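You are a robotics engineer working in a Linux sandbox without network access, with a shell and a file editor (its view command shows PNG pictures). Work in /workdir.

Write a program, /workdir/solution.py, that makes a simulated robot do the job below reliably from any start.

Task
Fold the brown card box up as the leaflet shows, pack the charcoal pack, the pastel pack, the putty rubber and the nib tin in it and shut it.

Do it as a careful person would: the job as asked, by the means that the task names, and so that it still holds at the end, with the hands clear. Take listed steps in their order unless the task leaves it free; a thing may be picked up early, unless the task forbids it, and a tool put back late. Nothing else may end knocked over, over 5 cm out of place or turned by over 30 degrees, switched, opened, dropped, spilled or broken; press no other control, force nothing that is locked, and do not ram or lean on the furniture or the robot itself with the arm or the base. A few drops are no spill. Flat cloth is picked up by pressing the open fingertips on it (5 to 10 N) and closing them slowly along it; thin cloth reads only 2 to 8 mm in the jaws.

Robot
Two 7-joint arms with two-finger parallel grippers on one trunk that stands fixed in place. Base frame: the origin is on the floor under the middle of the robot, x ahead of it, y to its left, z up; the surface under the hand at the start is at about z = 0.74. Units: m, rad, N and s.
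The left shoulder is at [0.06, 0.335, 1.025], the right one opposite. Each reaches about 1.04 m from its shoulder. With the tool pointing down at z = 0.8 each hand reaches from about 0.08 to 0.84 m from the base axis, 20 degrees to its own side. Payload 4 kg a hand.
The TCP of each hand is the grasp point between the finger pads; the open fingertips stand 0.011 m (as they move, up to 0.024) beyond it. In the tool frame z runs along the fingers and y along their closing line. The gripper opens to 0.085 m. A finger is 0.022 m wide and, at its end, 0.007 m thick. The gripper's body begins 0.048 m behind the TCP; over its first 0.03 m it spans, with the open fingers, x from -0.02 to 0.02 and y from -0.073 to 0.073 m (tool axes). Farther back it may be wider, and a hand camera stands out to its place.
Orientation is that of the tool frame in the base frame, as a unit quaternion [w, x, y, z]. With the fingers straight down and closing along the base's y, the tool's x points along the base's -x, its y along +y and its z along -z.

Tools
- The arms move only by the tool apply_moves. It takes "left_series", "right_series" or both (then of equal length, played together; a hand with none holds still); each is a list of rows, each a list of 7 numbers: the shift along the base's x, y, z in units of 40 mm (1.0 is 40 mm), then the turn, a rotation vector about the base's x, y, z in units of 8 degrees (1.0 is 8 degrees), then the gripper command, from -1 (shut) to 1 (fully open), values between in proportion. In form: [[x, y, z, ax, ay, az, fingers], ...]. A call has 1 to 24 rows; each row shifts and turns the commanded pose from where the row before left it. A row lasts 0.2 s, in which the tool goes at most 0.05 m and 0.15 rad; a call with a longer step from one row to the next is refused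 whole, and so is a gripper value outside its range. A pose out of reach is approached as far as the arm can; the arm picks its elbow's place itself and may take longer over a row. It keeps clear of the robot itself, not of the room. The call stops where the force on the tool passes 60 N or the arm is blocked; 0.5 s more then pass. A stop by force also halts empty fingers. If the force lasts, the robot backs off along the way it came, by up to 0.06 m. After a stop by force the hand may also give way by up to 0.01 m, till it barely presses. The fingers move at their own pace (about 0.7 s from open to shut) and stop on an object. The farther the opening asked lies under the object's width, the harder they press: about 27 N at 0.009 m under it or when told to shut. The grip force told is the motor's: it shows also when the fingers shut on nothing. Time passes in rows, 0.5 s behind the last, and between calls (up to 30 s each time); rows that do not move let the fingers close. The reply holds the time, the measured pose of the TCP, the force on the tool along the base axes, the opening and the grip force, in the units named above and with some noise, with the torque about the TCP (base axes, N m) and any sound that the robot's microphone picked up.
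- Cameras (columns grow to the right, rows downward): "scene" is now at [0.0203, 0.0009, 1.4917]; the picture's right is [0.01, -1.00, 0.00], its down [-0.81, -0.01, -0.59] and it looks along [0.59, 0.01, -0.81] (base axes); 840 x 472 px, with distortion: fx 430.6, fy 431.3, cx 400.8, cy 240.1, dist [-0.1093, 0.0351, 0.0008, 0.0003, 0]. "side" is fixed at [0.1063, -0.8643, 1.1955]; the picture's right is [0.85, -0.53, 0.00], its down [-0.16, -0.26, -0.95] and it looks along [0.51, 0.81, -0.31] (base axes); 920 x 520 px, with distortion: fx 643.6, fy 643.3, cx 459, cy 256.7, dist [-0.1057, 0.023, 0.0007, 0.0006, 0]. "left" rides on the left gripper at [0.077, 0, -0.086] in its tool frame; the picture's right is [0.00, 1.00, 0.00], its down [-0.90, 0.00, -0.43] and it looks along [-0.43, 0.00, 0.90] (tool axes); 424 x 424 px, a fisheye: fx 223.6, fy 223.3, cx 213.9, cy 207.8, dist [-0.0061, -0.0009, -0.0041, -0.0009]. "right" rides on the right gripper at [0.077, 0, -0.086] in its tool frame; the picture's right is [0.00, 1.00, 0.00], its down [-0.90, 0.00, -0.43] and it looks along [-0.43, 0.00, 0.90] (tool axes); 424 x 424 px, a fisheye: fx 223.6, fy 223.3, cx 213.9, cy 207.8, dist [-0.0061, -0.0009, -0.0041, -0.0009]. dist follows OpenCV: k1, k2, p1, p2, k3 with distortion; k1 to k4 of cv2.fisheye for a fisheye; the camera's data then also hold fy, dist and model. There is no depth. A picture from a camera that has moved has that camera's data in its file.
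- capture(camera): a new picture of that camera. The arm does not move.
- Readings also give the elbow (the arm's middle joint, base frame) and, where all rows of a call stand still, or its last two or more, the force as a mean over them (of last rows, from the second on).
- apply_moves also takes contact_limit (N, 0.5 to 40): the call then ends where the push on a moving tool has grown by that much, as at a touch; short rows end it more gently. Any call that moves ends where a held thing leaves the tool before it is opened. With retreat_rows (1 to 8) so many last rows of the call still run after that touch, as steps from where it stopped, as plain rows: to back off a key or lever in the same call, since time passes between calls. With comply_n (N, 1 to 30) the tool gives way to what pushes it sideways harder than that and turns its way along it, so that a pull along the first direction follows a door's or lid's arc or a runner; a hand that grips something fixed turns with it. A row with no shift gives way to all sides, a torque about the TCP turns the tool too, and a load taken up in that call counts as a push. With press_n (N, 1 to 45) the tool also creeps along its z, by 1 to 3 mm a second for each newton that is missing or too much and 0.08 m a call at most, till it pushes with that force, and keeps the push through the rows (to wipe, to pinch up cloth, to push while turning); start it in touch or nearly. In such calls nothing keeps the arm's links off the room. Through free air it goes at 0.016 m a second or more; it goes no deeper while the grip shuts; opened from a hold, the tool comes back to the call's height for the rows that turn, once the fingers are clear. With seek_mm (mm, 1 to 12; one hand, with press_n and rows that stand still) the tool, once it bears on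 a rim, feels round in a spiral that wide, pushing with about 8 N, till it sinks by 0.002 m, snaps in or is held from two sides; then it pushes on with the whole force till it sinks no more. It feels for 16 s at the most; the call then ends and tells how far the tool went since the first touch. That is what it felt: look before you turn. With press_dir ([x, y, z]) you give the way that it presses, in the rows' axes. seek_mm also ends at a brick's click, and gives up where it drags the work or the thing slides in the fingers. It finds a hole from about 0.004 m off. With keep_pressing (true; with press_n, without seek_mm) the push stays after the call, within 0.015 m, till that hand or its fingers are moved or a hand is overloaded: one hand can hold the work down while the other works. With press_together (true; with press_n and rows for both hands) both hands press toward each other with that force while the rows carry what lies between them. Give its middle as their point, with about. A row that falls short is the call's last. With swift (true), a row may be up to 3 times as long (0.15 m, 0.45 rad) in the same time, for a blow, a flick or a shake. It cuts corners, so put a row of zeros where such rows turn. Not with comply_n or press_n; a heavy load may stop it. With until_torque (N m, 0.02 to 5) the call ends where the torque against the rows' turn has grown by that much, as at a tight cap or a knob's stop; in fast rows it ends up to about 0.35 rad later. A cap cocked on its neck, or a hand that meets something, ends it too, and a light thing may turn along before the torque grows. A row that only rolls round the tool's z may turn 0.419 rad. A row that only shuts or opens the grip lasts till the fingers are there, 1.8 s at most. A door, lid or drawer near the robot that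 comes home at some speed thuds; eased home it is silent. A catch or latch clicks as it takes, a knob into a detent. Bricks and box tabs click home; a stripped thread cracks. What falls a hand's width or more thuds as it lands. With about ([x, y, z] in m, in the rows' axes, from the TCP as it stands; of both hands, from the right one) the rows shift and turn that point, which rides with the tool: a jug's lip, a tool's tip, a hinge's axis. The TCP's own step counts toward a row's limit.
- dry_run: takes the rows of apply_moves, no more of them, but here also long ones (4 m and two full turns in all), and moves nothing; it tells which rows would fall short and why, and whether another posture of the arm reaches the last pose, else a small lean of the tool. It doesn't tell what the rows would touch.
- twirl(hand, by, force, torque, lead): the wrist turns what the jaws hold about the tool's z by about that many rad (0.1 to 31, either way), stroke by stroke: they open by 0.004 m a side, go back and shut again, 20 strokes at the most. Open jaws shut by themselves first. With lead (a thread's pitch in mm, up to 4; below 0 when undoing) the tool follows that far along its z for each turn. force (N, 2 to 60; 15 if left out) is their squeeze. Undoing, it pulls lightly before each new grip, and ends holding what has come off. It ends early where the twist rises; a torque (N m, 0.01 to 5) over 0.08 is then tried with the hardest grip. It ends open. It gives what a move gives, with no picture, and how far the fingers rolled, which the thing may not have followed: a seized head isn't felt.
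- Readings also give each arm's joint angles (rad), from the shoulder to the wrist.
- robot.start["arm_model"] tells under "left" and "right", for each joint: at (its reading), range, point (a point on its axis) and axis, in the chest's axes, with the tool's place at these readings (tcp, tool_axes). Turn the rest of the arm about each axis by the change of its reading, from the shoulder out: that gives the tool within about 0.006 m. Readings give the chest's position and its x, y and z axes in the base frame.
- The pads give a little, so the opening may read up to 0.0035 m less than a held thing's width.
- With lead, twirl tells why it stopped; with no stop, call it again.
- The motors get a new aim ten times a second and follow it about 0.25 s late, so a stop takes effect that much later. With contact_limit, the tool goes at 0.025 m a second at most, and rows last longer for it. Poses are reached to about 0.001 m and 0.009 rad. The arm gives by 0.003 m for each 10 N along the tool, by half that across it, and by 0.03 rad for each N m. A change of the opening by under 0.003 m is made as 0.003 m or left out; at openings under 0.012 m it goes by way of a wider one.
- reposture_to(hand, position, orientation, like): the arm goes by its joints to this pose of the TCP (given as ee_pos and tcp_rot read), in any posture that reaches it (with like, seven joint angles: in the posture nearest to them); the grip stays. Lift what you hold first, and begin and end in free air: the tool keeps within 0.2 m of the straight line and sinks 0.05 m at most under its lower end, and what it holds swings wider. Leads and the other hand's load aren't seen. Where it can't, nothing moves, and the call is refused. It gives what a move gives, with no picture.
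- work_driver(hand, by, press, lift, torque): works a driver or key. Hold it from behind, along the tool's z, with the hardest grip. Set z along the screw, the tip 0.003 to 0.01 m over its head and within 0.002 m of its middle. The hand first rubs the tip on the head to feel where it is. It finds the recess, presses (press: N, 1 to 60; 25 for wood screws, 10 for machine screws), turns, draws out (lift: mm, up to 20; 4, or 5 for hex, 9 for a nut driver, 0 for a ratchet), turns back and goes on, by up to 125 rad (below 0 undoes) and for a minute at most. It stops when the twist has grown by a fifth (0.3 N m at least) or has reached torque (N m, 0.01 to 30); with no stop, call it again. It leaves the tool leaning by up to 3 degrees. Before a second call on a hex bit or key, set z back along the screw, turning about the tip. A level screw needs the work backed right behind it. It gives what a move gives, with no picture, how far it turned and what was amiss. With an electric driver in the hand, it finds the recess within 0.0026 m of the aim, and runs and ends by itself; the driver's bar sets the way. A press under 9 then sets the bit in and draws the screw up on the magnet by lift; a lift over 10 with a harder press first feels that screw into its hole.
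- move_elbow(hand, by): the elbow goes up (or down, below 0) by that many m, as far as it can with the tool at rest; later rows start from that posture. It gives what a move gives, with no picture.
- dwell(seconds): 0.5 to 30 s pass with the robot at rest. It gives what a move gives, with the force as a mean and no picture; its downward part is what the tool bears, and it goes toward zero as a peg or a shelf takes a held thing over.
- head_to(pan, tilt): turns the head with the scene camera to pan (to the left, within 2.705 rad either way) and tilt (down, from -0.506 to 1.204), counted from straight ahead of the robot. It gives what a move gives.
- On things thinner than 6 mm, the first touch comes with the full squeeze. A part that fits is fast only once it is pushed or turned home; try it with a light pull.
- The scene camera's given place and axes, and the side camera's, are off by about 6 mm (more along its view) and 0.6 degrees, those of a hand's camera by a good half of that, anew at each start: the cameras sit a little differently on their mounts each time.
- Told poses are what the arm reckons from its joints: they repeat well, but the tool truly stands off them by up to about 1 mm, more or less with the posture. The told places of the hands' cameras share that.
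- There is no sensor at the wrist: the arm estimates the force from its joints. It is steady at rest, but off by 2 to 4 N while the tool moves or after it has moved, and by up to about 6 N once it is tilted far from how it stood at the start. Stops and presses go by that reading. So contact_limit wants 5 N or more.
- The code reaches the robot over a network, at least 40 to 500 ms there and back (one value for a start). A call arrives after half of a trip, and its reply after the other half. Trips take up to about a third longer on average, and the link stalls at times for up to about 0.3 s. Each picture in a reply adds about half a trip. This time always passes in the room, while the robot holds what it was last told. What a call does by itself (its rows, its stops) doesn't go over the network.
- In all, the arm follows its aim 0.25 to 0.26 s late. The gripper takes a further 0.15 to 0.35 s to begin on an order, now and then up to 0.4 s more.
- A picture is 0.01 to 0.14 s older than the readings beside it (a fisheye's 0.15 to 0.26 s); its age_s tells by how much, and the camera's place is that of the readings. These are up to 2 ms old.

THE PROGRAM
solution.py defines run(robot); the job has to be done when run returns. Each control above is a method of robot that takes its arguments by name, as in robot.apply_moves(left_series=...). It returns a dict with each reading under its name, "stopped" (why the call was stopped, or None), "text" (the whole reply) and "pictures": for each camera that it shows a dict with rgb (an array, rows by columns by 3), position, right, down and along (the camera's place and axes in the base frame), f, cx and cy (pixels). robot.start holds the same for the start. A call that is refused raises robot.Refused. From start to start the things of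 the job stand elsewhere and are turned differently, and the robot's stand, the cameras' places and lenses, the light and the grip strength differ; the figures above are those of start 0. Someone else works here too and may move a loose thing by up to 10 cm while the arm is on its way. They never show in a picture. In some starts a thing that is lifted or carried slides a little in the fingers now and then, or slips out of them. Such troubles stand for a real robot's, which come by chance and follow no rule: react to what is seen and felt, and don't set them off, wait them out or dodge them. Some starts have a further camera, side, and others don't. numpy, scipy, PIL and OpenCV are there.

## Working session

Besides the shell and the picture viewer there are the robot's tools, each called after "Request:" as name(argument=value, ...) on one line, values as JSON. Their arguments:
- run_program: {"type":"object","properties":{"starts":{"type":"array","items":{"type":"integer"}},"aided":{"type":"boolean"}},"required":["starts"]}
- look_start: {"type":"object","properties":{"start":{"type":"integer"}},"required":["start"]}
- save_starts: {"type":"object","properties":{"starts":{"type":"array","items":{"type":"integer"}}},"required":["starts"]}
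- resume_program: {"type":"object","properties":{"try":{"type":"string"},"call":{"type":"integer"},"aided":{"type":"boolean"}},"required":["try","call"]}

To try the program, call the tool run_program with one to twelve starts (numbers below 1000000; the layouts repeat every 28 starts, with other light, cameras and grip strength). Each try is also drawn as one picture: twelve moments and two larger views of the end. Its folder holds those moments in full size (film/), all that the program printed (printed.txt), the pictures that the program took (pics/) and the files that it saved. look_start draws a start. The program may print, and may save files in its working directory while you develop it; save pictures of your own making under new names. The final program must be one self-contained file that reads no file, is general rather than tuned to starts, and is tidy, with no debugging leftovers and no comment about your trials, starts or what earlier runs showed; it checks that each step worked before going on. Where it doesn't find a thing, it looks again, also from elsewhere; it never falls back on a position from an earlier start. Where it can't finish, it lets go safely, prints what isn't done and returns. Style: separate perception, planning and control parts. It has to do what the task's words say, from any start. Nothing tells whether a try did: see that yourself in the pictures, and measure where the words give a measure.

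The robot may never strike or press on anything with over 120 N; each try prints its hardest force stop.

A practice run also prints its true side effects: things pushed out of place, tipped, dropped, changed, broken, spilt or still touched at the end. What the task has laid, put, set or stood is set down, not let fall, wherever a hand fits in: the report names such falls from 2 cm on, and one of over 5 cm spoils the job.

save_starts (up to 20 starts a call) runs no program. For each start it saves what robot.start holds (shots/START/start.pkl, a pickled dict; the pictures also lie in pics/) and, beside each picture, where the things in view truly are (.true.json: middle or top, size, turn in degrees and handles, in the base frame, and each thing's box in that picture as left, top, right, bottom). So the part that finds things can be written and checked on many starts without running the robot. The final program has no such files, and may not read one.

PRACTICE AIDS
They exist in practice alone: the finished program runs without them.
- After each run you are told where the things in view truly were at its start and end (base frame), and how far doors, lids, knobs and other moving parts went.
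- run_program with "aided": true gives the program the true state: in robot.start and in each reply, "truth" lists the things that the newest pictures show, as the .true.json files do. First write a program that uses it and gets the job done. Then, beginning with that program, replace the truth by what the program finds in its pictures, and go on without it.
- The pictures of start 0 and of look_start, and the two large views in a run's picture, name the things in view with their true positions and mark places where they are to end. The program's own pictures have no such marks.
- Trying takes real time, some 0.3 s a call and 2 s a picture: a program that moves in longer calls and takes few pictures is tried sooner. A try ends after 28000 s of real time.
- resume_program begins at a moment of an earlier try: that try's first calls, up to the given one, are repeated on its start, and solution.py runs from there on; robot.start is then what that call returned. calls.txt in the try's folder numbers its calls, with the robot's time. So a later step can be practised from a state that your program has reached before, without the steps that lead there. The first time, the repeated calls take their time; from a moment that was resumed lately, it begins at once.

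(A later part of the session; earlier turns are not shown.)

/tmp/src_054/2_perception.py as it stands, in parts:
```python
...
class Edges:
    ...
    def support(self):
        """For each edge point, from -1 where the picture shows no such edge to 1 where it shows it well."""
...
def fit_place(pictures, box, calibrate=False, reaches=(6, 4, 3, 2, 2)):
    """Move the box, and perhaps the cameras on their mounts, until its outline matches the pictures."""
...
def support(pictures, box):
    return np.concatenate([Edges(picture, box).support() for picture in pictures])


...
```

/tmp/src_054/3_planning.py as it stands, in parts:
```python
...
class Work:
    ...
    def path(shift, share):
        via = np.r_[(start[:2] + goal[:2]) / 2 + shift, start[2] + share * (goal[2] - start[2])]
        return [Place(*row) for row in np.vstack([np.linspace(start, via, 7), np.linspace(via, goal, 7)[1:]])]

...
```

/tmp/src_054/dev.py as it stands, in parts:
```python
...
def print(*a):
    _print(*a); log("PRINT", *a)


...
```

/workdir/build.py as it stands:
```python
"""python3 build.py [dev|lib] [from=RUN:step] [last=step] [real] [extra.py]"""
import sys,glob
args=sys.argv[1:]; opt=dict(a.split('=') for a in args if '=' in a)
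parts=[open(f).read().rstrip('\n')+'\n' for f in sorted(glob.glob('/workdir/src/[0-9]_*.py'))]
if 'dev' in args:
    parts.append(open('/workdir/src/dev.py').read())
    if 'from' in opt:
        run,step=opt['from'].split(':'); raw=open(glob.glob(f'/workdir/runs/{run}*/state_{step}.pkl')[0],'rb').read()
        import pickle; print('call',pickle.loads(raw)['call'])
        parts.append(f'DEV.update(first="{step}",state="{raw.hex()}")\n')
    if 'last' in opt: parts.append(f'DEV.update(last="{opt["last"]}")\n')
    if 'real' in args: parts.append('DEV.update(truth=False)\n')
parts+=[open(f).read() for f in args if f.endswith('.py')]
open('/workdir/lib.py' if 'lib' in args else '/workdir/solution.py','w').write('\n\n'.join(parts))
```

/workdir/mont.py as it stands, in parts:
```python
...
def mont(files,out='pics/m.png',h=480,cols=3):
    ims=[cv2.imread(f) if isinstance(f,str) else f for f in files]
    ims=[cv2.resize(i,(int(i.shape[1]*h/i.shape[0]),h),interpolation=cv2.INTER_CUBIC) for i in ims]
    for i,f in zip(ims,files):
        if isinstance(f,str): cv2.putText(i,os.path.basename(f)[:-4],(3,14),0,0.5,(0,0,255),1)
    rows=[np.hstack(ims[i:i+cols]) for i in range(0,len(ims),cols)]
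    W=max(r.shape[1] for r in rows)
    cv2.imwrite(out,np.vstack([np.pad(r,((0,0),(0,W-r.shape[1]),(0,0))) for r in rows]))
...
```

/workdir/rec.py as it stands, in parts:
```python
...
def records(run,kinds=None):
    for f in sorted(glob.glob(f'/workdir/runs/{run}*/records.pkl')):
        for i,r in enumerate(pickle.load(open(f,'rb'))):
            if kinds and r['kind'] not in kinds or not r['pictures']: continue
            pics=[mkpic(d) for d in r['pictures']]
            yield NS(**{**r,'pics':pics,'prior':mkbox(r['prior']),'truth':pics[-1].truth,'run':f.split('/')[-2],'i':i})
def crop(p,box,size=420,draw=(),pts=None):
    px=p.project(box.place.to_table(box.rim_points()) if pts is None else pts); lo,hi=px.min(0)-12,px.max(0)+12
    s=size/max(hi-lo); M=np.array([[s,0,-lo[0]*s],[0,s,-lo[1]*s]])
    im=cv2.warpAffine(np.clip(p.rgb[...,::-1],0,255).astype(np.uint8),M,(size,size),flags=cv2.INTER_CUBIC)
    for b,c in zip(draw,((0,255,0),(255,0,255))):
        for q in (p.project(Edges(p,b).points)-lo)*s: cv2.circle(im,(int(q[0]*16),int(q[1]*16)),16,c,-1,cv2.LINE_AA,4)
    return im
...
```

```bash
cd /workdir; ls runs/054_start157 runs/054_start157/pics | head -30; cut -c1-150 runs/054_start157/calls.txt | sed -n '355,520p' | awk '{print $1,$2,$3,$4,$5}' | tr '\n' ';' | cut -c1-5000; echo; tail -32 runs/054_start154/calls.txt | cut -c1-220
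```

```text
runs/054_start157:
calls.txt
film
film.png
pics
printed.txt
solution.py

runs/054_start157/pics:
000_left.json
000_left.png
000_right.json
000_right.png
000_scene.json
000_scene.png
000_side.json
000_side.png
005_scene.json
005_scene.png
009_left.json
009_left.png
014_left.json
014_left.png
020_left.json
020_left.png
026_right.json
026_right.png
031_right.json
031_right.png
037_right.json
355 1064.0 s apply_moves ;356 1064.2 s capture ;357 1066.3 s apply_moves ;358 1079.9 s reposture_to ;359 1082.7 s apply_moves ;360 1082.9 s capture ;361 1083.3 s capture ;362 1088.2 s apply_moves ;363 1090.0 s apply_moves ;364 1091.2 s reposture_to ;365 1095.2 s apply_moves ;366 1095.4 s capture ;367 1095.8 s capture ;368 1099.8 s apply_moves ;369 1101.2 s apply_moves ;370 1105.0 s apply_moves ;371 1113.7 s dwell ;372 1116.7 s apply_moves ;373 1120.5 s apply_moves ;374 1123.6 s apply_moves ;375 1123.8 s capture ;376 1132.7 s reposture_to ;377 1135.0 s apply_moves ;378 1135.3 s capture ;379 1137.6 s apply_moves ;380 1141.8 s reposture_to ;381 1146.0 s apply_moves ;382 1146.3 s capture ;383 1146.8 s capture ;384 1152.0 s apply_moves ;385 1154.3 s apply_moves ;386 1167.8 s reposture_to ;387 1170.7 s apply_moves ;388 1171.0 s capture ;389 1171.3 s capture ;390 1176.6 s apply_moves ;391 1179.0 s apply_moves ;392 1181.0 s apply_moves ;393 1182.2 s apply_moves ;394 1186.3 s apply_moves ;395 1195.1 s dwell ;396 1197.6 s apply_moves ;397 1201.0 s apply_moves ;398 1208.3 s apply_moves ;399 1212.7 s apply_moves ;400 1213.2 s capture ;401 1227.2 s reposture_to ;402 1229.5 s apply_moves ;403 1229.8 s capture ;404 1232.2 s apply_moves ;405 1239.1 s reposture_to ;406 1243.3 s apply_moves ;407 1243.6 s capture ;408 1244.0 s capture ;409 1248.9 s apply_moves ;410 1250.7 s apply_moves ;411 1253.0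 s reposture_to ;412 1255.3 s apply_moves ;413 1255.6 s capture ;414 1256.0 s capture ;415 1261.2 s apply_moves ;416 1263.2 s apply_moves ;417 1265.2 s apply_moves ;418 1266.5 s apply_moves ;419 1270.7 s apply_moves ;420 1279.4 s dwell ;421 1283.0 s apply_moves ;422 1286.1 s apply_moves ;423 1293.3 s apply_moves ;424 1297.6 s apply_moves ;425 1297.9 s capture ;426 1300.8 s reposture_to ;427 1303.2 s apply_moves ;428 1303.4 s capture ;429 1305.9 s apply_moves ;430 1310.7 s reposture_to ;431 1313.4 s apply_moves ;432 1313.7 s capture ;433 1314.1 s capture ;434 1319.1 s apply_moves ;435 1321.4 s apply_moves ;436 1326.7 s reposture_to ;437 1330.2 s apply_moves ;438 1330.5 s capture ;439 1330.9 s capture ;440 1336.2 s apply_moves ;441 1338.8 s apply_moves ;442 1340.8 s apply_moves ;443 1342.1 s apply_moves ;444 1346.3 s apply_moves ;445 1355.0 s dwell ;446 1357.9 s apply_moves ;447 1361.5 s apply_moves ;448 1368.3 s apply_moves ;449 1372.0 s apply_moves ;450 1372.2 s capture ;451 1376.9 s reposture_to ;452 1379.3 s apply_moves ;453 1379.5 s capture ;454 1381.9 s apply_moves ;455 1388.2 s reposture_to ;456 1390.6 s apply_moves ;457 1390.8 s capture ;458 1391.2 s capture ;459 1395.8 s apply_moves ;460 1399.1 s apply_moves ;461 1402.2 s apply_moves ;462 1407.8 s apply_moves ;463 1410.1 s apply_moves ;464 1411.2 s apply_moves ;465 1414.4 s apply_moves ;466 1415.7 s apply_moves ;467 1419.7 s apply_moves ;468 1419.9 s capture ;469 1428.1 s reposture_to ;470 1430.9 s apply_moves ;471 1431.2 s capture ;472 1434.7 s apply_moves ;473 1437.3 s capture ;474 1444.9 s reposture_to ;475 1447.2 s apply_moves ;476 1447.5 s capture ;477 1452.8 s apply_moves ;478 1458.0 s apply_moves ;479 1458.9 s apply_moves ;480 1461.7 s apply_moves ;481 1463.2 s apply_moves ;482 1468.5 s apply_moves ;483 1468.9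 s capture ;484 1469.3 s capture ;485 1471.7 s apply_moves ;486 1477.3 s apply_moves ;487 1479.0 s apply_moves ;488 1480.8 s apply_moves ;489 1482.8 s apply_moves ;490 1486.0 s apply_moves ;491 1486.2 s capture ;492 1487.7 s reposture_to ;493 1491.2 s apply_moves ;494 1491.5 s capture ;495 1494.9 s apply_moves ;496 1498.0 s capture ;497 1499.6 s capture ;498 1502.6 s reposture_to ;499 1504.5 s apply_moves ;500 1504.8 s capture ;501 1508.9 s apply_moves ;502 1514.2 s apply_moves ;503 1515.2 s apply_moves ;504 1518.1 s apply_moves ;505 1519.8 s apply_moves ;506 1524.4 s apply_moves ;507 1524.7 s capture ;508 1525.2 s capture ;509 1527.6 s apply_moves ;510 1533.2 s apply_moves ;511 1534.7 s apply_moves ;512 1536.4 s apply_moves ;513 1538.2 s apply_moves ;514 1541.5 s apply_moves ;515 1541.8 s capture ;516 1543.8 s reposture_to ;517 1546.6 s apply_moves ;518 1546.9 s capture ;519 1549.7 s apply_moves ;520 1552.6 s capture ;

460 1222.9 s capture
461 1224.8 s reposture_to
462 1227.8 s apply_moves
463 1228.0 s capture
464 1228.2 s capture
465 1232.6 s apply_moves
466 1239.2 s reposture_to
467 1242.1 s apply_moves
468 1242.2 s capture
469 1242.5 s capture
470 1246.8 s apply_moves
471 1251.9 s apply_moves
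472 1252.9 s apply_moves
473 1254.4 s apply_moves
474 1257.4 s apply_moves
475 1259.5 s apply_moves
476 1260.9 s apply_moves
477 1263.1 s apply_moves
478 1265.0 s apply_moves
479 1267.9 s apply_moves
480 1269.0 s apply_moves
481 1271.4 s apply_moves
482 1272.5 s apply_moves
483 1273.7 s apply_moves
484 1276.3 s apply_moves
485 1279.0 s apply_moves
486 1283.2 s apply_moves
487 1283.3 s capture
488 1291.7 s reposture_to
489 1294.2 s apply_moves
490 1294.3 s capture
491 1296.6 s apply_moves
```

View /workdir/runs/054_start154/film.png

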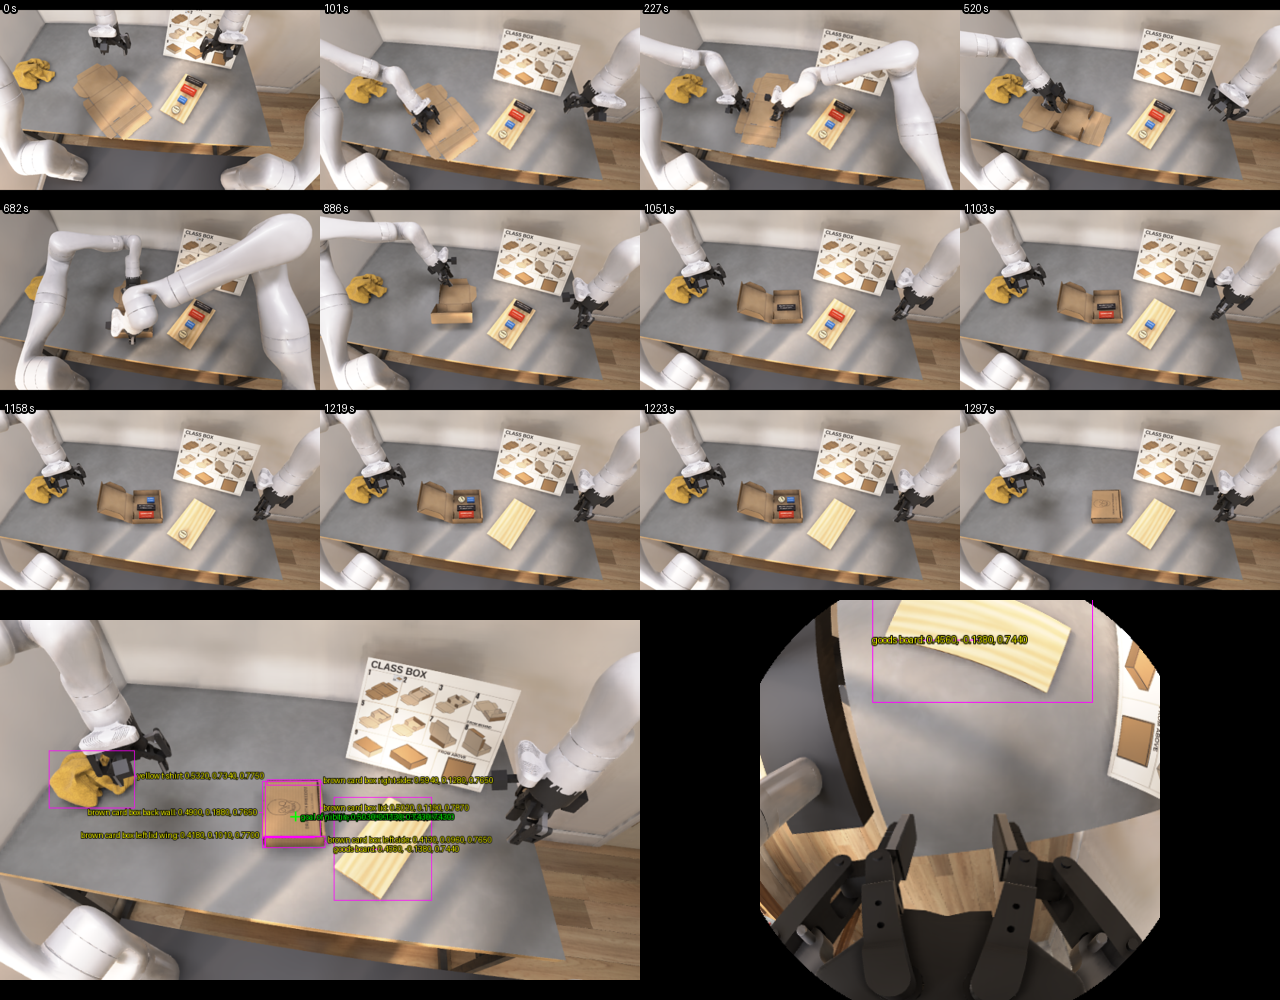

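```bash
cd /workdir; for s in 157 156; do echo $s; grep dwell runs/054_start$s/calls.txt | awk '{printf "%s(%s) ",$1,$2}'; echo; done; for d in runs/054_start* runs/045_start*; do echo -n "$(basename $d):$(grep -c dwell $d/calls.txt) "; done; echo; ls runs/054_start157/pics | grep png | awk -F_ '$1>=280 && $1<=470' | tr '\n' ' '; cat mont.py
```

```text
157
45(125.9) 86(243.8) 113(317.9) 123(350.1) 153(427.5) 163(458.3) 260(736.6) 283(828.5) 305(900.4) 327(972.0) 349(1042.5) 371(1113.7) 395(1195.1) 420(1279.4) 445(1355.0) 596(1726.9) 
156
45(126.0) 87(235.3) 113(307.3) 123(336.5) 153(412.0) 163(443.6) 260(708.3) 284(784.4) 309(862.1) 334(926.3) 485(1265.9) 
054_start118:11 054_start121:11 054_start123:11 054_start124:11 054_start148:11 054_start150:11 054_start153:11 054_start154:10 054_start155:11 054_start156:11 054_start157:16 054_start158:11 045_start114:11 045_start115:11 045_start117:11 045_start131:11 045_start132:11 045_start133:11 045_start134:11 045_start135:11 045_start136:11 045_start137:11 045_start138:11 045_start139:11 
283_scene.png 284_left.png 289_scene.png 290_right.png 300_scene.png 303_left.png 307_scene.png 308_left.png 313_scene.png 314_right.png 322_scene.png 325_left.png 329_scene.png 330_left.png 335_scene.png 336_right.png 344_scene.png 347_left.png 351_scene.png 352_left.png 357_scene.png 358_right.png 366_scene.png 369_left.png 373_scene.png 374_left.png 379_scene.png 380_right.png 388_scene.png 391_left.png 395_scene.png 396_left.png 401_scene.png 402_right.png 410_scene.png 413_left.png 417_scene.png 418_right.png 423_scene.png 424_left.png 435_scene.png 438_left.png 442_scene.png 443_right.png 448_scene.png 449_left.png 460_scene.png 463_left.png 467_scene.png 468_left.png import sys,glob,cv2,numpy as np,os
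def mont(files,out='pics/m.png',h=480,cols=3):
    ims=[cv2.imread(f) if isinstance(f,str) else f for f in files]
    ims=[cv2.resize(i,(int(i.shape[1]*h/i.shape[0]),h),interpolation=cv2.INTER_CUBIC) for i in ims]
    for i,f in zip(ims,files):
        if isinstance(f,str): cv2.putText(i,os.path.basename(f)[:-4],(3,14),0,0.5,(0,0,255),1)
    rows=[np.hstack(ims[i:i+cols]) for i in range(0,len(ims),cols)]
    W=max(r.shape[1] for r in rows)
    cv2.imwrite(out,np.vstack([np.pad(r,((0,0),(0,W-r.shape[1]),(0,0))) for r in rows]))
if __name__=='__main__':
    run=sorted(glob.glob('runs/*'))[-1] if sys.argv[1]=='-' else glob.glob('runs/'+sys.argv[1]+'*')[0]
    fs=[f for f in sorted(glob.glob(run+'/pics/*.png')) if not os.path.basename(f).startswith('000')]
    print([os.path.basename(f)[:-4] for f in fs])
    sel=eval('np.array(fs)[np.s_[%s]]'%sys.argv[2]) if len(sys.argv)>2 else fs
    mont([str(x) for x in sel],h=int(sys.argv[4]) if len(sys.argv)>4 else 480,cols=int(sys.argv[3]) if len(sys.argv)>3 else 3)
```

View /workdir/runs/054_start157/film.png

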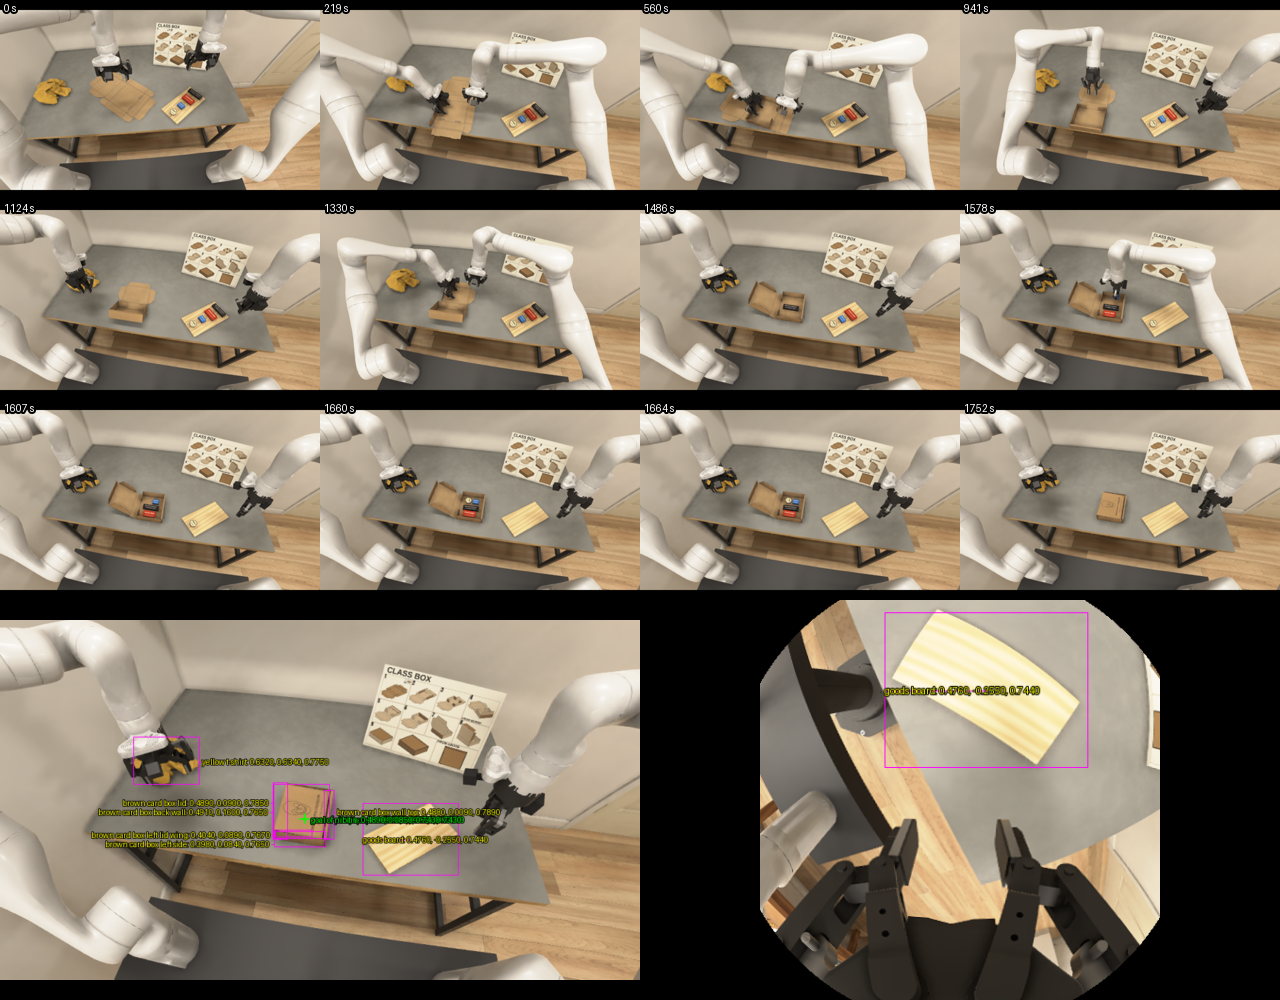

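```bash
cd /workdir; python3 - <<'E'
from mont import *
d='runs/054_start157/pics/'
mont([d+f+'.png' for f in ('284_left','290_right','303_left','308_left','314_right','325_left','396_left','402_right','413_left')],h=400,cols=3)
E
sed -n 268,292p runs/054_start157/calls.txt | cut -c1-200
```

```text
268 779.9 s capture
269 782.2 s apply_moves
270 794.6 s reposture_to
271 797.4 s apply_moves
272 797.7 s capture
273 798.1 s capture
274 803.0 s apply_moves
275 804.8 s apply_moves
276 806.0 s reposture_to
277 810.0 s apply_moves
278 810.2 s capture
279 810.6 s capture
280 814.6 s apply_moves
281 815.9 s apply_moves
282 819.7 s apply_moves
283 828.5 s dwell
284 831.5 s apply_moves
285 835.4 s apply_moves
286 838.5 s apply_moves
287 839.0 s capture
288 847.6 s reposture_to
289 850.0 s apply_moves
290 850.3 s capture
291 853.2 s apply_moves
292 866.7 s reposture_to
```

View /workdir/pics/m.png

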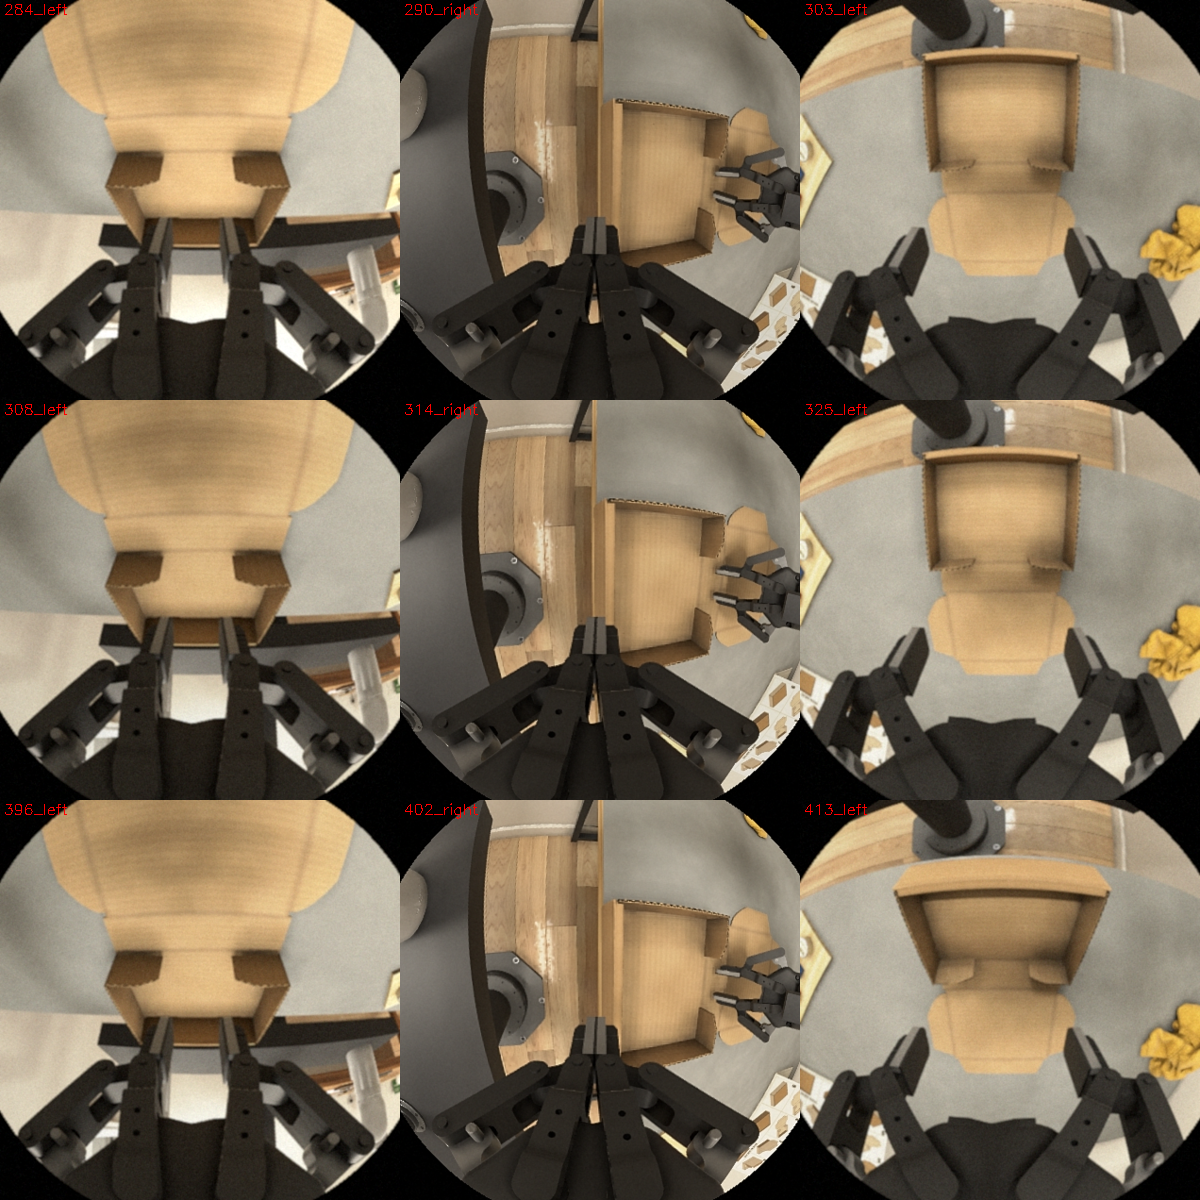

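```bash
cd /workdir; python3 build.py dev real last=fold_back_wall; grep -A12 "^# fold_back_wall" runs/052_start9/log.txt | cut -c1-170;  sed -n '/^== fold the back wall/,/^# fold_lid/p' runs/052_start9/log.txt | cut -c1-170
```

```text
# fold_back_wall 229
== slide the box 229 604
   231 fly l [  0.3 -73.5 109.8] w44 F[0.1 0.6 0.7]  [-0.4  0.7 -1.2  2.   0.8  1.  -1.1]
glance 233 [402.  260.6 -11.1]   err [-0.1 -0.3 -0.4] {} 
   234  l [ -0.2 -72.3  21.6] w44 F[-0.5  0.3  0.3]  
   235  l [ -0.5 -72.6  20.8] w10 F[-1.9  0.8 -0.9]  
   237  l [-111.   -76.8   22.5] w10 F[-0.7  0.7 -0.9]  
   238  l [-111.1  -76.6   21.1] w10 F[-1.1  1.2 -0.5]  
   239  l [-110.8  -76.7   21.5] w33 F[-0.6  0.7 -0.6] WT=81 
   240  l [-110.9  -76.5   90.3] w33 F[-2.   0.5 -2.1]  
look 246 [350.3 219.8 -79.7]   err [ 0.1 -0.2 -0.3] {} 
== fold the back wall 246 655
   248 fly l [ -0.2 106.2 109.4] w30 F[-1.2 -0.3  0. ]  [-0.4  1.1 -1.1  1.3  0.5  1.6 -0.9]
== fold the back wall 246 655
   248 fly l [ -0.2 106.2 109.4] w30 F[-1.2 -0.3  0. ]  [-0.4  1.1 -1.1  1.3  0.5  1.6 -0.9]
glance 250 [350.4 219.9 -79.8]   err [-0.6  0.1 -0.2] {} 
   251  l [ -0.1 106.5  11.6] w30 F[ 0.1 -0.9  1.6]  
   252 press l [  0.5 107.2   8.5] w31 F[-1.9 -2.9 25.6]  
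   254 fly r [ -1.  -99.2 111.2] w0 F[-0.6 -0.3  0.3]  [ 0.7  0.9 -1.   1.6  1.2  1.  -0.4]
glance 256 [350.3 219.7 -79.7]   err [-0.2 -1.2 -0. ] {} 
   257  r [ -0.7 -95.9  39.6] w0 F[-1.2 -0.7 -0.3]  
   258  r [ -1.7 -86.   42.8] w0 F[  1.4 -10.8   3.9]  
   MOVED 259 apply_moves brown card box [76. 14. 76.] 0
   260  r [ -1.4 111.6 161.3] w0 F[ 0.7 -1.7 12.8] BW=91 LBE=100 RBE=100 
   MOVED 261 apply_moves brown card box [-61. -11. -31.] 0
   261  r [ -1.2 -50.8 140. ] w0 F[-2.2 -0.2  0.6] BW=37 LBE=93 RBE=92 
   ! 263 stopped in row 3 (left hand): the held thing left the tool; the commanded pose is now the measured one 
look 269 [350.7 220.3 -79.8] tipped  err [ 1.2  0.8 -0.6] {'BW': (37, 36)} 
# fold_lid_flaps 269
```

Request:
run_program(starts=[157], aided=true)

```text
start 157: the program ran to its end; ended at 906 s after 313 calls; force stops 0; side effects: none; picture: runs/055_start157/film.png
truly, at the start (base frame, m): brown card box middle [0.559, 0.112, 0.741], turned -41.0 degrees; charcoal pack middle [0.538, -0.341, 0.757], turned -140.0 degrees; brown card box inside top [0.56, 0.113, 0.743], turned -41.0 degrees; pastel pack middle [0.497, -0.284, 0.757], turned -142.0 degrees; putty rubber middle [0.455, -0.228, 0.756], turned -145.0 degrees; nib tin middle [0.413, -0.172, 0.757], turned -144.0 degrees; brown card box left front ear middle [0.405, 0.109, 0.741], turned to -0.0 degrees (shut 90.0, open 0.0); goods board middle [0.474, -0.254, 0.744], turned -144.0 degrees; brown card box left side middle [0.471, 0.187, 0.741], turned to 0.0 degrees (shut 90.0, open 0.0); brown card box front wall middle [0.494, 0.035, 0.741], turned to -0.0 degrees (shut 90.0, open 0.0); brown card box wall top middle [0.476, 0.015, 0.741], turned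 to -0.0 degrees (shut 90.0, open 0.0); brown card box inner wall middle [0.459, -0.005, 0.741], turned to 0.0 degrees (shut 90.0, open 0.0); brown card box left back ear middle [0.537, 0.262, 0.741], turned to 0.0 degrees (shut 90.0, open 0.0); brown card box back wall middle [0.624, 0.188, 0.741], turned to -0.0 degrees (shut 90.0, open 0.0); brown card box right front ear middle [0.58, -0.041, 0.741], turned to -0.0 degrees (shut 90.0, open 0.0); brown card box right side middle [0.646, 0.037, 0.741], turned to 0.0 degrees (shut 90.0, open 0.0)
truly, at the end (base frame, m): brown card box middle [0.404, 0.21, 0.787], turned -90.0 degrees; charcoal pack middle [0.538, -0.341, 0.757], turned -140.0 degrees; brown card box inside top [0.407, 0.21, 0.787], turned -90.0 degrees; pastel pack middle [0.497, -0.284, 0.757], turned -142.0 degrees; putty rubber middle [0.455, -0.228, 0.756], turned -145.0 degrees; nib tin middle [0.413, -0.172, 0.757], turned -144.0 degrees; brown card box left front ear middle [0.36, 0.273, 0.85], turned to 89.6 degrees (shut 90.0, open 0.0); brown card box left side middle [0.418, 0.302, 0.806], turned to 88.8 degrees (shut 90.0, open 0.0); brown card box wall top middle [0.374, 0.21, 0.869], turned to 80.4 degrees (shut 90.0, open 0.0); brown card box front wall middle [0.357, 0.21, 0.852], turned to 89.5 degrees (shut 90.0, open 0.0); brown card box inner wall middle [0.363, 0.21, 0.849], turned to 98.6 degrees (shut 90.0, open 0.0); goods board middle [0.474, -0.254, 0.744], turned -144.0 degrees; brown card box left back ear middle [0.477, 0.275, 0.763], turned to 91.8 degrees (shut 90.0, open 0.0); brown card box right front ear middle [0.36, 0.147, 0.85], turned to 89.6 degrees (shut 90.0, open 0.0); brown card box left lid wing middle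 [0.587, 0.315, 0.742], turned to 0.5 degrees (shut 90.0, open 0.0); brown card box back wall middle [0.49, 0.21, 0.742], turned to 36.6 degrees (shut 90.0, open 0.0)
truly, parts that move: brown card box left front ear turns from 90 (shut) to 0 (open) degrees: -0 at the start, -25.9 to 159 on the way, 89.6 at the end; brown card box left side turns from 90 (shut) to 0 (open) degrees: 0 at the start, 0 to 145.4 on the way, 88.8 at the end; brown card box front wall turns from 90 (shut) to 0 (open) degrees: -0 at the start, -0 to 90.7 on the way, 89.5 at the end; brown card box wall top turns from 90 (shut) to 0 (open) degrees: -0 at the start, -0 to 82.7 on the way, 80.4 at the end; brown card box inner wall turns from 90 (shut) to 0 (open) degrees: 0 at the start, 0 to 127.3 on the way, 98.6 at the end; brown card box left back ear turns from 90 (shut) to 0 (open) degrees: 0 at the start, -25.9 to 160 on the way, 91.8 at the end; brown card box back wall turns from 90 (shut) to 0 (open) degrees: -0 at the start, -0.9 to 90.1 on the way, 36.6 at the end; brown card box right front ear turns from 90 (shut) to 0 (open) degrees: -0 at the start, -23.1 to 158.4 on the way, 89.6 at the end
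DONE 313 1003
```

```bash
cd /workdir; cp old/solution_054.py solution.py; sed -n '/^# fold_back_wall/,$p' runs/055_start157/log.txt | cut -c1-170
```

```text
# fold_back_wall 228
== slide the box 228 638
   230 fly l [ -0.2 -73.8 109.3] w44 F[-0.4 -1.   0.3]  [-0.4  0.8 -1.2  1.9  0.9  1.1 -1. ]
glance 232 [431.6 248.2 -11. ]   err [ 0.6 -0.9 -0.7] {} 
   233  l [  0.1 -72.7  21.9] w44 F[0.2 0.  1.3]  
   234  l [ -0.2 -73.1  21. ] w10 F[ 0.1  0.1 -0.1]  
   236  l [-106.   -59.7   22.1] w10 F[ 0.6 -1.7  0. ]  
   237  l [-106.   -59.9   22.1] w10 F[ 0.7 -1.7  0. ]  
   238  l [-106.3  -60.3   22.3] w32 F[ 1.  -1.6  0.5]  
   239  l [-105.2  -60.3   90.6] w32 F[ 0.6 -0.2 -0.8]  
look 245 [389.  209.9 -90. ]   err [ 0.8 -1.  -0.2] {} 
== fold the back wall 245 691
   247 fly l [  0.2 106.3 109.4] w30 F[ 0.5 -0.2  0.1]  [-0.2  1.1 -1.   1.1  0.6  1.8 -0.7]
glance 249 [389.2 209.8 -89.9]   err [-0.8 -0.5 -0.3] {} 
   250  l [ -0.2 105.5  11.1] w30 F[ 0.1 -0.4  1.7]  
   251 press l [  0.5 106.    8.8] w31 F[-1.7 -3.7 25. ]  
   253 fly r [ -0.5 -99.5 111.7] w0 F[-0.9 -0.3  1. ]  [ 0.7  0.9 -1.   1.6  1.2  1.1 -0.5]
glance 255 [389.1 210.  -90. ]   err [-8.6 -2.3 -0.2] {} 
   256  r [ -0.3 -95.7  39. ] w0 F[-0.2  0.7  0.4]  
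   257  r [ -0.4 -77.5  41.4] w0 F[-0.3 -0.7  2.3]  
   259  r [ -0.7 111.6 150.5] w0 F[0.7 0.4 0.2]  
   260  r [ -0.5 -50.2 139.9] w0 F[-0.5  1.2  0.5]  
look 267 [389.  209.9 -90. ]   err [ 0.8 -1.  -0.2] {'BW': (0, 0)} 
   269 fly l [ -0.4 106.2 109.4] w30 F[0.2 0.  0.6]  [-0.2  1.1 -1.   1.1  0.6  1.8 -0.7]
glance 271 [389.2 209.8 -89.9]   err [-0.7 -0.6 -0.3] {} 
   272  l [  0.5 105.5  11.9] w30 F[-0.2  0.9  2.2]  
   273 press l [  0.4 105.7   8.8] w31 F[-2.2 -1.4 25.4]  
   275 fly r [ -0.5 -99.5 111.1] w0 F[ 0.4 -0.6  0.5]  [ 0.7  0.9 -1.   1.6  1.2  1.1 -0.5]
glance 277 [389.1 210.  -90. ]   err [-8.7 -2.3 -0.2] {} 
   278  r [ -0.  -95.1  39.2] w0 F[0.3 1.3 1.8]  
   279  r [ -0.6 -77.3  41.5] w0 F[-0.1  1.7  1.6]  
   281  r [ -0.2 111.5 150.1] w0 F[-0.9 -0.3  0.9]  
   282  r [ -0.4 -50.4 139.9] w0 F[-0.3 -0.   0.6]  
   ! 284 stopped in row 3 (left hand): the held thing left the tool; the commanded pose is now the measured one 
look 290 [389.1 209.6 -89.8]   err [ 1.1 -0.8 -0.4] {'BW': (0, 0)} 
   292 fly l [  0.6 105.3 110. ] w30 F[ 0.3 -0.1  0. ]  [-0.2  1.1 -1.   1.1  0.6  1.8 -0.7]
glance 294 [389.2 209.8 -89.9]   err [-1.2 -0.7 -0.4] {} 
   295  l [  0.2 106.   11.6] w30 F[-1.   0.9 -0.1]  
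   296 press l [  0.5 106.5   8.8] w31 F[-0.4 -3.1 25.5]  
   298 fly r [  -0.7 -100.1  111.9] w0 F[-1.1 -0.1  0.3]  [ 0.7  0.9 -1.1  1.5  1.2  1.1 -0.5]
glance 300 [389.1 209.6 -89.7]   err [ 0.2 -2.  -0.5] {} 
   301  r [ -0.7 -97.2  40.1] w0 F[0.2 0.1 1.4]  
   302  r [ -0.6 -86.   42.3] w0 F[ 2.9 -8.6  2.9]  
   MOVED 303 apply_moves brown card box [77.  0. 76.] 0
   304  r [ -2.7 108.7 161. ] w0 F[ 1.1 -3.2 14.1] BW=90 
   MOVED 305 apply_moves brown card box [-62.   0. -31.] 0
   305  r [  0.  -51.9 139.8] w0 F[ 1.1  0.1 -1.2] BW=37 
   ! 307 stopped in row 3 (left hand): the held thing left the tool; the commanded pose is now the measured one 
look 313 [389.3 207.6 -90.2] tipped  err [ 1.7  1.3 -0.1] {'BW': (37, 36)} 
PRINT DONE 313 1003
```

```bash
cd /workdir; cat rec.py; grep -h "^glance\|^look" -H runs/04[4-9]*/log.txt runs/05*/log.txt | python3 -c "
import sys,re,numpy as np
E={'glance':[],'look':[]}
for l in sys.stdin:
    m=re.match(r'runs/(\S+)/log.txt:(\w+) (\d+) \[(.*?)\] (.*)err \[(.*?)\]',l)
    if not m: continue
    e=np.array(m[6].split(),float); d=np.hypot(*e[:2]); E[m[2]].append(d)
    if d>3.5: print(m[1],m[2],m[3],m[4],m[5].strip(),e)
for k,v in E.items(): print(k,len(v),np.percentile(v,[50,90,99]))
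" | cut -c1-110 | head -70
```

```text
"""Load dev records: for r in records(run): r.kind, r.pics, r.prior, r.truth"""
import sys,pickle,glob; sys.path.insert(0,'/workdir')
from lib import *
from types import SimpleNamespace as NS
np.set_printoptions(suppress=True,precision=1,linewidth=200)
def mkbox(t): return t and Box(Place(*t[0]),*t[1:])
def mkpic(d):
    p=Picture(d['camera'],{**d['shot'],'rgb':cv2.imdecode(d['shot']['rgb'],1)},d['balls'],d['mount']); p.balance(d['grey']); p.truth=mkbox(d['truth']); p.things=d['things']; p.call=d['call']; return p
def records(run,kinds=None):
    for f in sorted(glob.glob(f'/workdir/runs/{run}*/records.pkl')):
        for i,r in enumerate(pickle.load(open(f,'rb'))):
            if kinds and r['kind'] not in kinds or not r['pictures']: continue
            pics=[mkpic(d) for d in r['pictures']]
            yield NS(**{**r,'pics':pics,'prior':mkbox(r['prior']),'truth':pics[-1].truth,'run':f.split('/')[-2],'i':i})
def crop(p,box,size=420,draw=(),pts=None):
    px=p.project(box.place.to_table(box.rim_points()) if pts is None else pts); lo,hi=px.min(0)-12,px.max(0)+12
    s=size/max(hi-lo); M=np.array([[s,0,-lo[0]*s],[0,s,-lo[1]*s]])
    im=cv2.warpAffine(np.clip(p.rgb[...,::-1],0,255).astype(np.uint8),M,(size,size),flags=cv2.INTER_CUBIC)
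    for b,c in zip(draw,((0,255,0),(255,0,255))):
        for q in (p.project(Edges(p,b).points)-lo)*s: cv2.circle(im,(int(q[0]*16),int(q[1]*16)),16,c,-1,cv2.LINE_AA,4)
    return im
def records_of(run,i):
    r=pickle.load(open(f'/workdir/runs/{run}/records.pkl','rb'))[i]
    pics=[mkpic(d) for d in r['pictures']]
    yield NS(**{**r,'pics':pics,'prior':mkbox(r['prior']),'truth':pics[-1].truth,'run':run,'i':i})
044_start0 glance 33 566.8 182.8  38.2  [-2.3  3.3  0.4]
044_start0 glance 39 567.  182.8  38.1  [-1.2  3.3  0.6]
044_start0 look 54 572.  186.7  38.   [-1.5  3.4  0.4]
044_start0 glance 58 572.2 186.6  38.1  [-1.8  4.   0.4]
044_start13 look 268 377.7 205.2 -89.8 tipped [ 5.8  3.  -0.4]
044_start13 glance 470 474.3 128.  -10.3  [-0.9  4.1  0. ]
044_start14 glance 75 451.2 204.8 -90.   [3.9 0.7 0.4]
044_start14 glance 81 451.2 205.2 -90.   [3.7 1.1 0.4]
044_start14 glance 101 451.2 203.2 -90.   [3.8 1.2 0.5]
044_start14 glance 107 451.2 203.4 -89.8  [3.6 1.3 0.2]
044_start14 glance 274 381.2 212.  -90.  tipped [ 3.6  1.5 -0.1]
044_start15 glance 257 381.4 208.3 -89.7  [-1.6 -3.2 -0.1]
044_start16 look 283 380.3 208.9 -90.3 tipped [ 2.9  2.3 -0.2]
044_start16 glance 345 380.5 211.  -90.  tipped [ 3.6 -0.3 -0.4]
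044_start16 glance 502 485.  108.8 -10.6  [-1.  -3.8  0. ]
044_start17 glance 144 454.  208.4 -89.8  [ 1.4  4.  -0.7]
044_start17 glance 218 429.2 248.8  -9.9  [-0.5  4.2 -0.6]
044_start17 glance 266 390.2 210.2 -90.1  [-8.7  2.1 -0.4]
044_start17 glance 272 390.4 210.  -90.   [-8.   1.9 -1.2]
044_start17 look 284 382.4 211.9 -91.2 tipped [10.2  0.9  0.6]
044_start18 glance 271 379.6 210.3 -90.2 tipped [ 3.8 -1.8 -0.1]
044_start18 glance 277 380.4 210.3 -90.2 tipped [ 4.7 -2.6  0.7]
044_start18 glance 302 380.4 210.  -90.  tipped [ 4.8  0.1 -0. ]
044_start18 glance 322 380.4 210.  -90.  tipped [ 4.6 -1.5 -0.2]
044_start18 glance 328 380.4 210.  -90.  tipped [ 5.  -1.8 -0.1]
048_start4 look 263 400.9 190.5  -5.5 tipped WRONGTIP [  58.7 -524.8  -35.1]
051_start0 glance 33 566.8 182.8  38.2  [-2.   3.1  0.4]
051_start0 glance 58 572.  186.6  38.   [-1.3  3.7  0.5]
051_start0 glance 202 418.  250.2 -10.   [-2.1  3.3  0. ]
051_start0 look 270 379.1 206.8 -89.4 tipped [ 3.2  2.2 -0.8]
051_start10 glance 33  447.8  203.8 -109.1  [ 3.5 -1.   0.4]
051_start11 look 265 388.3 208.7 -89.7 tipped [ 3.2  2.1 -0.6]
051_start11 glance 269 389.6 209.  -90.  tipped [ 3.7 -0.1  0.1]
051_start11 glance 300 389.6 208.7 -89.8 tipped [3.7 0.6 0.1]
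051_start11 glance 326 389.6 208.7 -89.8 tipped [ 3.8  0.9 -0. ]
051_start2 glance 254 390.4 204.6 -89.7  [-5.1  0.4  0.4]
051_start2 look 267 385.3 205.  -89.3 tipped [ 8.9  1.1 -0.3]
051_start3 look 266 380.2 208.1 -89.9 tipped [ 1.1  3.5 -0.7]
051_start5 look 267 378.9 207.9 -89.7 tipped [ 4.1  3.2 -0.5]
051_start5 glance 271 379.4 211.  -90.  tipped [ 4.4 -1.6  0.2]
051_start5 glance 277 379.4 211.  -90.  tipped [ 4.7 -0.9  0.2]
051_start5 glance 296 379.4 210.7 -89.8 tipped [ 4.6 -0.8  0.1]
051_start5 glance 302 379.4 210.7 -89.8 tipped [ 4.9 -0.6 -0.2]
051_start5 glance 321 379.7 210.7 -89.8 tipped [ 3.5  0.6 -0.8]
051_start5 glance 327 379.7 210.7 -89.8 tipped [ 4.9  0.1 -0.4]
051_start6 look 571  376.4 -226.6    0.3  [-0.9 -5.2 -1.5]
051_start6 look 603  358.8 -493.4    0.2  [-4.1  9.  -0.3]
051_start6 look 635  383.1 -570.6   10.8  [-28.5  86.2 -10.8]
051_start7 glance 719 401.4 170.   -1.2  [-1.4 -4.7 -0. ]
051_start8 glance 278 380.4 211.3 -90.2 tipped [ 4.6 -0.   0.2]
051_start8 look 293 385.  211.2 -90.1 tipped [-3.6  1.3 -0.4]
051_start8 glance 303 380.4 211.  -90.  tipped [ 4.1  0.8 -0.3]
051_start8 glance 328 380.4 211.  -90.  tipped [ 4.5  0.6 -0.4]
051_start8 look 343 384.9 211.6 -90.4 tipped [-3.5  1.1 -0. ]
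052_start0 glance 33 566.8 182.8  38.2  [-2.2  3.1  0.4]
052_start0 glance 39 567.  182.8  38.1  [-1.2  3.3  0.6]
052_start0 look 54 571.8 185.9  38.1  [-1.5  3.3  0.4]
052_start0 glance 58 571.9 185.9  38.1  [-1.7  3.8  0.4]
052_start1 glance 33 501.4 274.  -40.   [3.9 0.6 0.8]
052_start1 glance 100 435.4 268.  -99.8  [4.2 0.1 0.6]
052_start13 look 193 410.  308.4 -10.3  [ 1.   3.4 -0.2]
052_start13 look 270 380.1 208.7 -90.1 tipped [ 5.6  3.7 -0.4]
052_start13 glance 274 381.6 210.  -90.  tipped [ 2.9  2.  -0.5]
052_start13 glance 280 381.6 210.  -90.  tipped [ 3.1  2.3 -0.6]
052_start2 glance 248 390.4 205.7 -89.7  [-4.5  0.1  0.2]
052_start2 glance 254 390.4 206.1 -89.8  [-5.3 -0.2  0.6]
052_start2 look 266 385.  206.  -89.2 tipped [ 7.5  2.1 -0.6]
052_start2 glance 638 410.6 157.8  -0.3  [-0.7 -6.   0.2]
052_start4 look 274 380.8 181.  -80.2  [ 3.8  0.8 -0.5]
053_start9 glance 167 443.1 188.7   0.3  [-0.5 -4.5 -0.3]
```

```bash
cd /workdir; python3 build.py lib; cat > /tmp/g1.py <<'E'
import sys; sys.path.insert(0,'/workdir')
from rec import *
from mont import mont
ims=[]
for run,call in (('055_start157',255),('052_start2',254)):
  for r in records(run,['glance']):
    if r.pics[-1].call!=call: continue
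    got=fit_place(r.pics,r.prior)
    print(run,'prior err',np.array(r.prior.place)-r.truth.place,'fit',np.array(got.place)-r.truth.place,[np.array(fit_place([p],r.prior).place)-r.truth.place for p in r.pics])
    print(' support prior',support(r.pics,r.prior).sum(),'fit',support(r.pics,got).sum(),'truth',support(r.pics,r.prior._replace(place=r.truth.place)).sum())
    ims+=[crop(p,r.prior,520,(r.prior,got)) for p in r.pics]
mont(ims,'/workdir/pics/m.png',520,2)
E
python3 /tmp/g1.py
```

```text
055_start157 prior err [-0.7 -0.8 -0.2] fit [-8.6 -2.3 -0.2] [array([-9. , -0.3,  0.3]), array([-0.6, -2.4, -0.2])]
 support prior 136.1377702826966 fit 60.517895209663365 truth 103.03838498376786
052_start2 prior err [-4.4 -0.3  0.3] fit [-5.3 -0.2  0.6] [array([-11.3,   0.9,   1. ]), array([-5.4, -0.3,  0.6])]
 support prior 77.8080331799805 fit 75.63125836338916 truth 81.71573694994878
```

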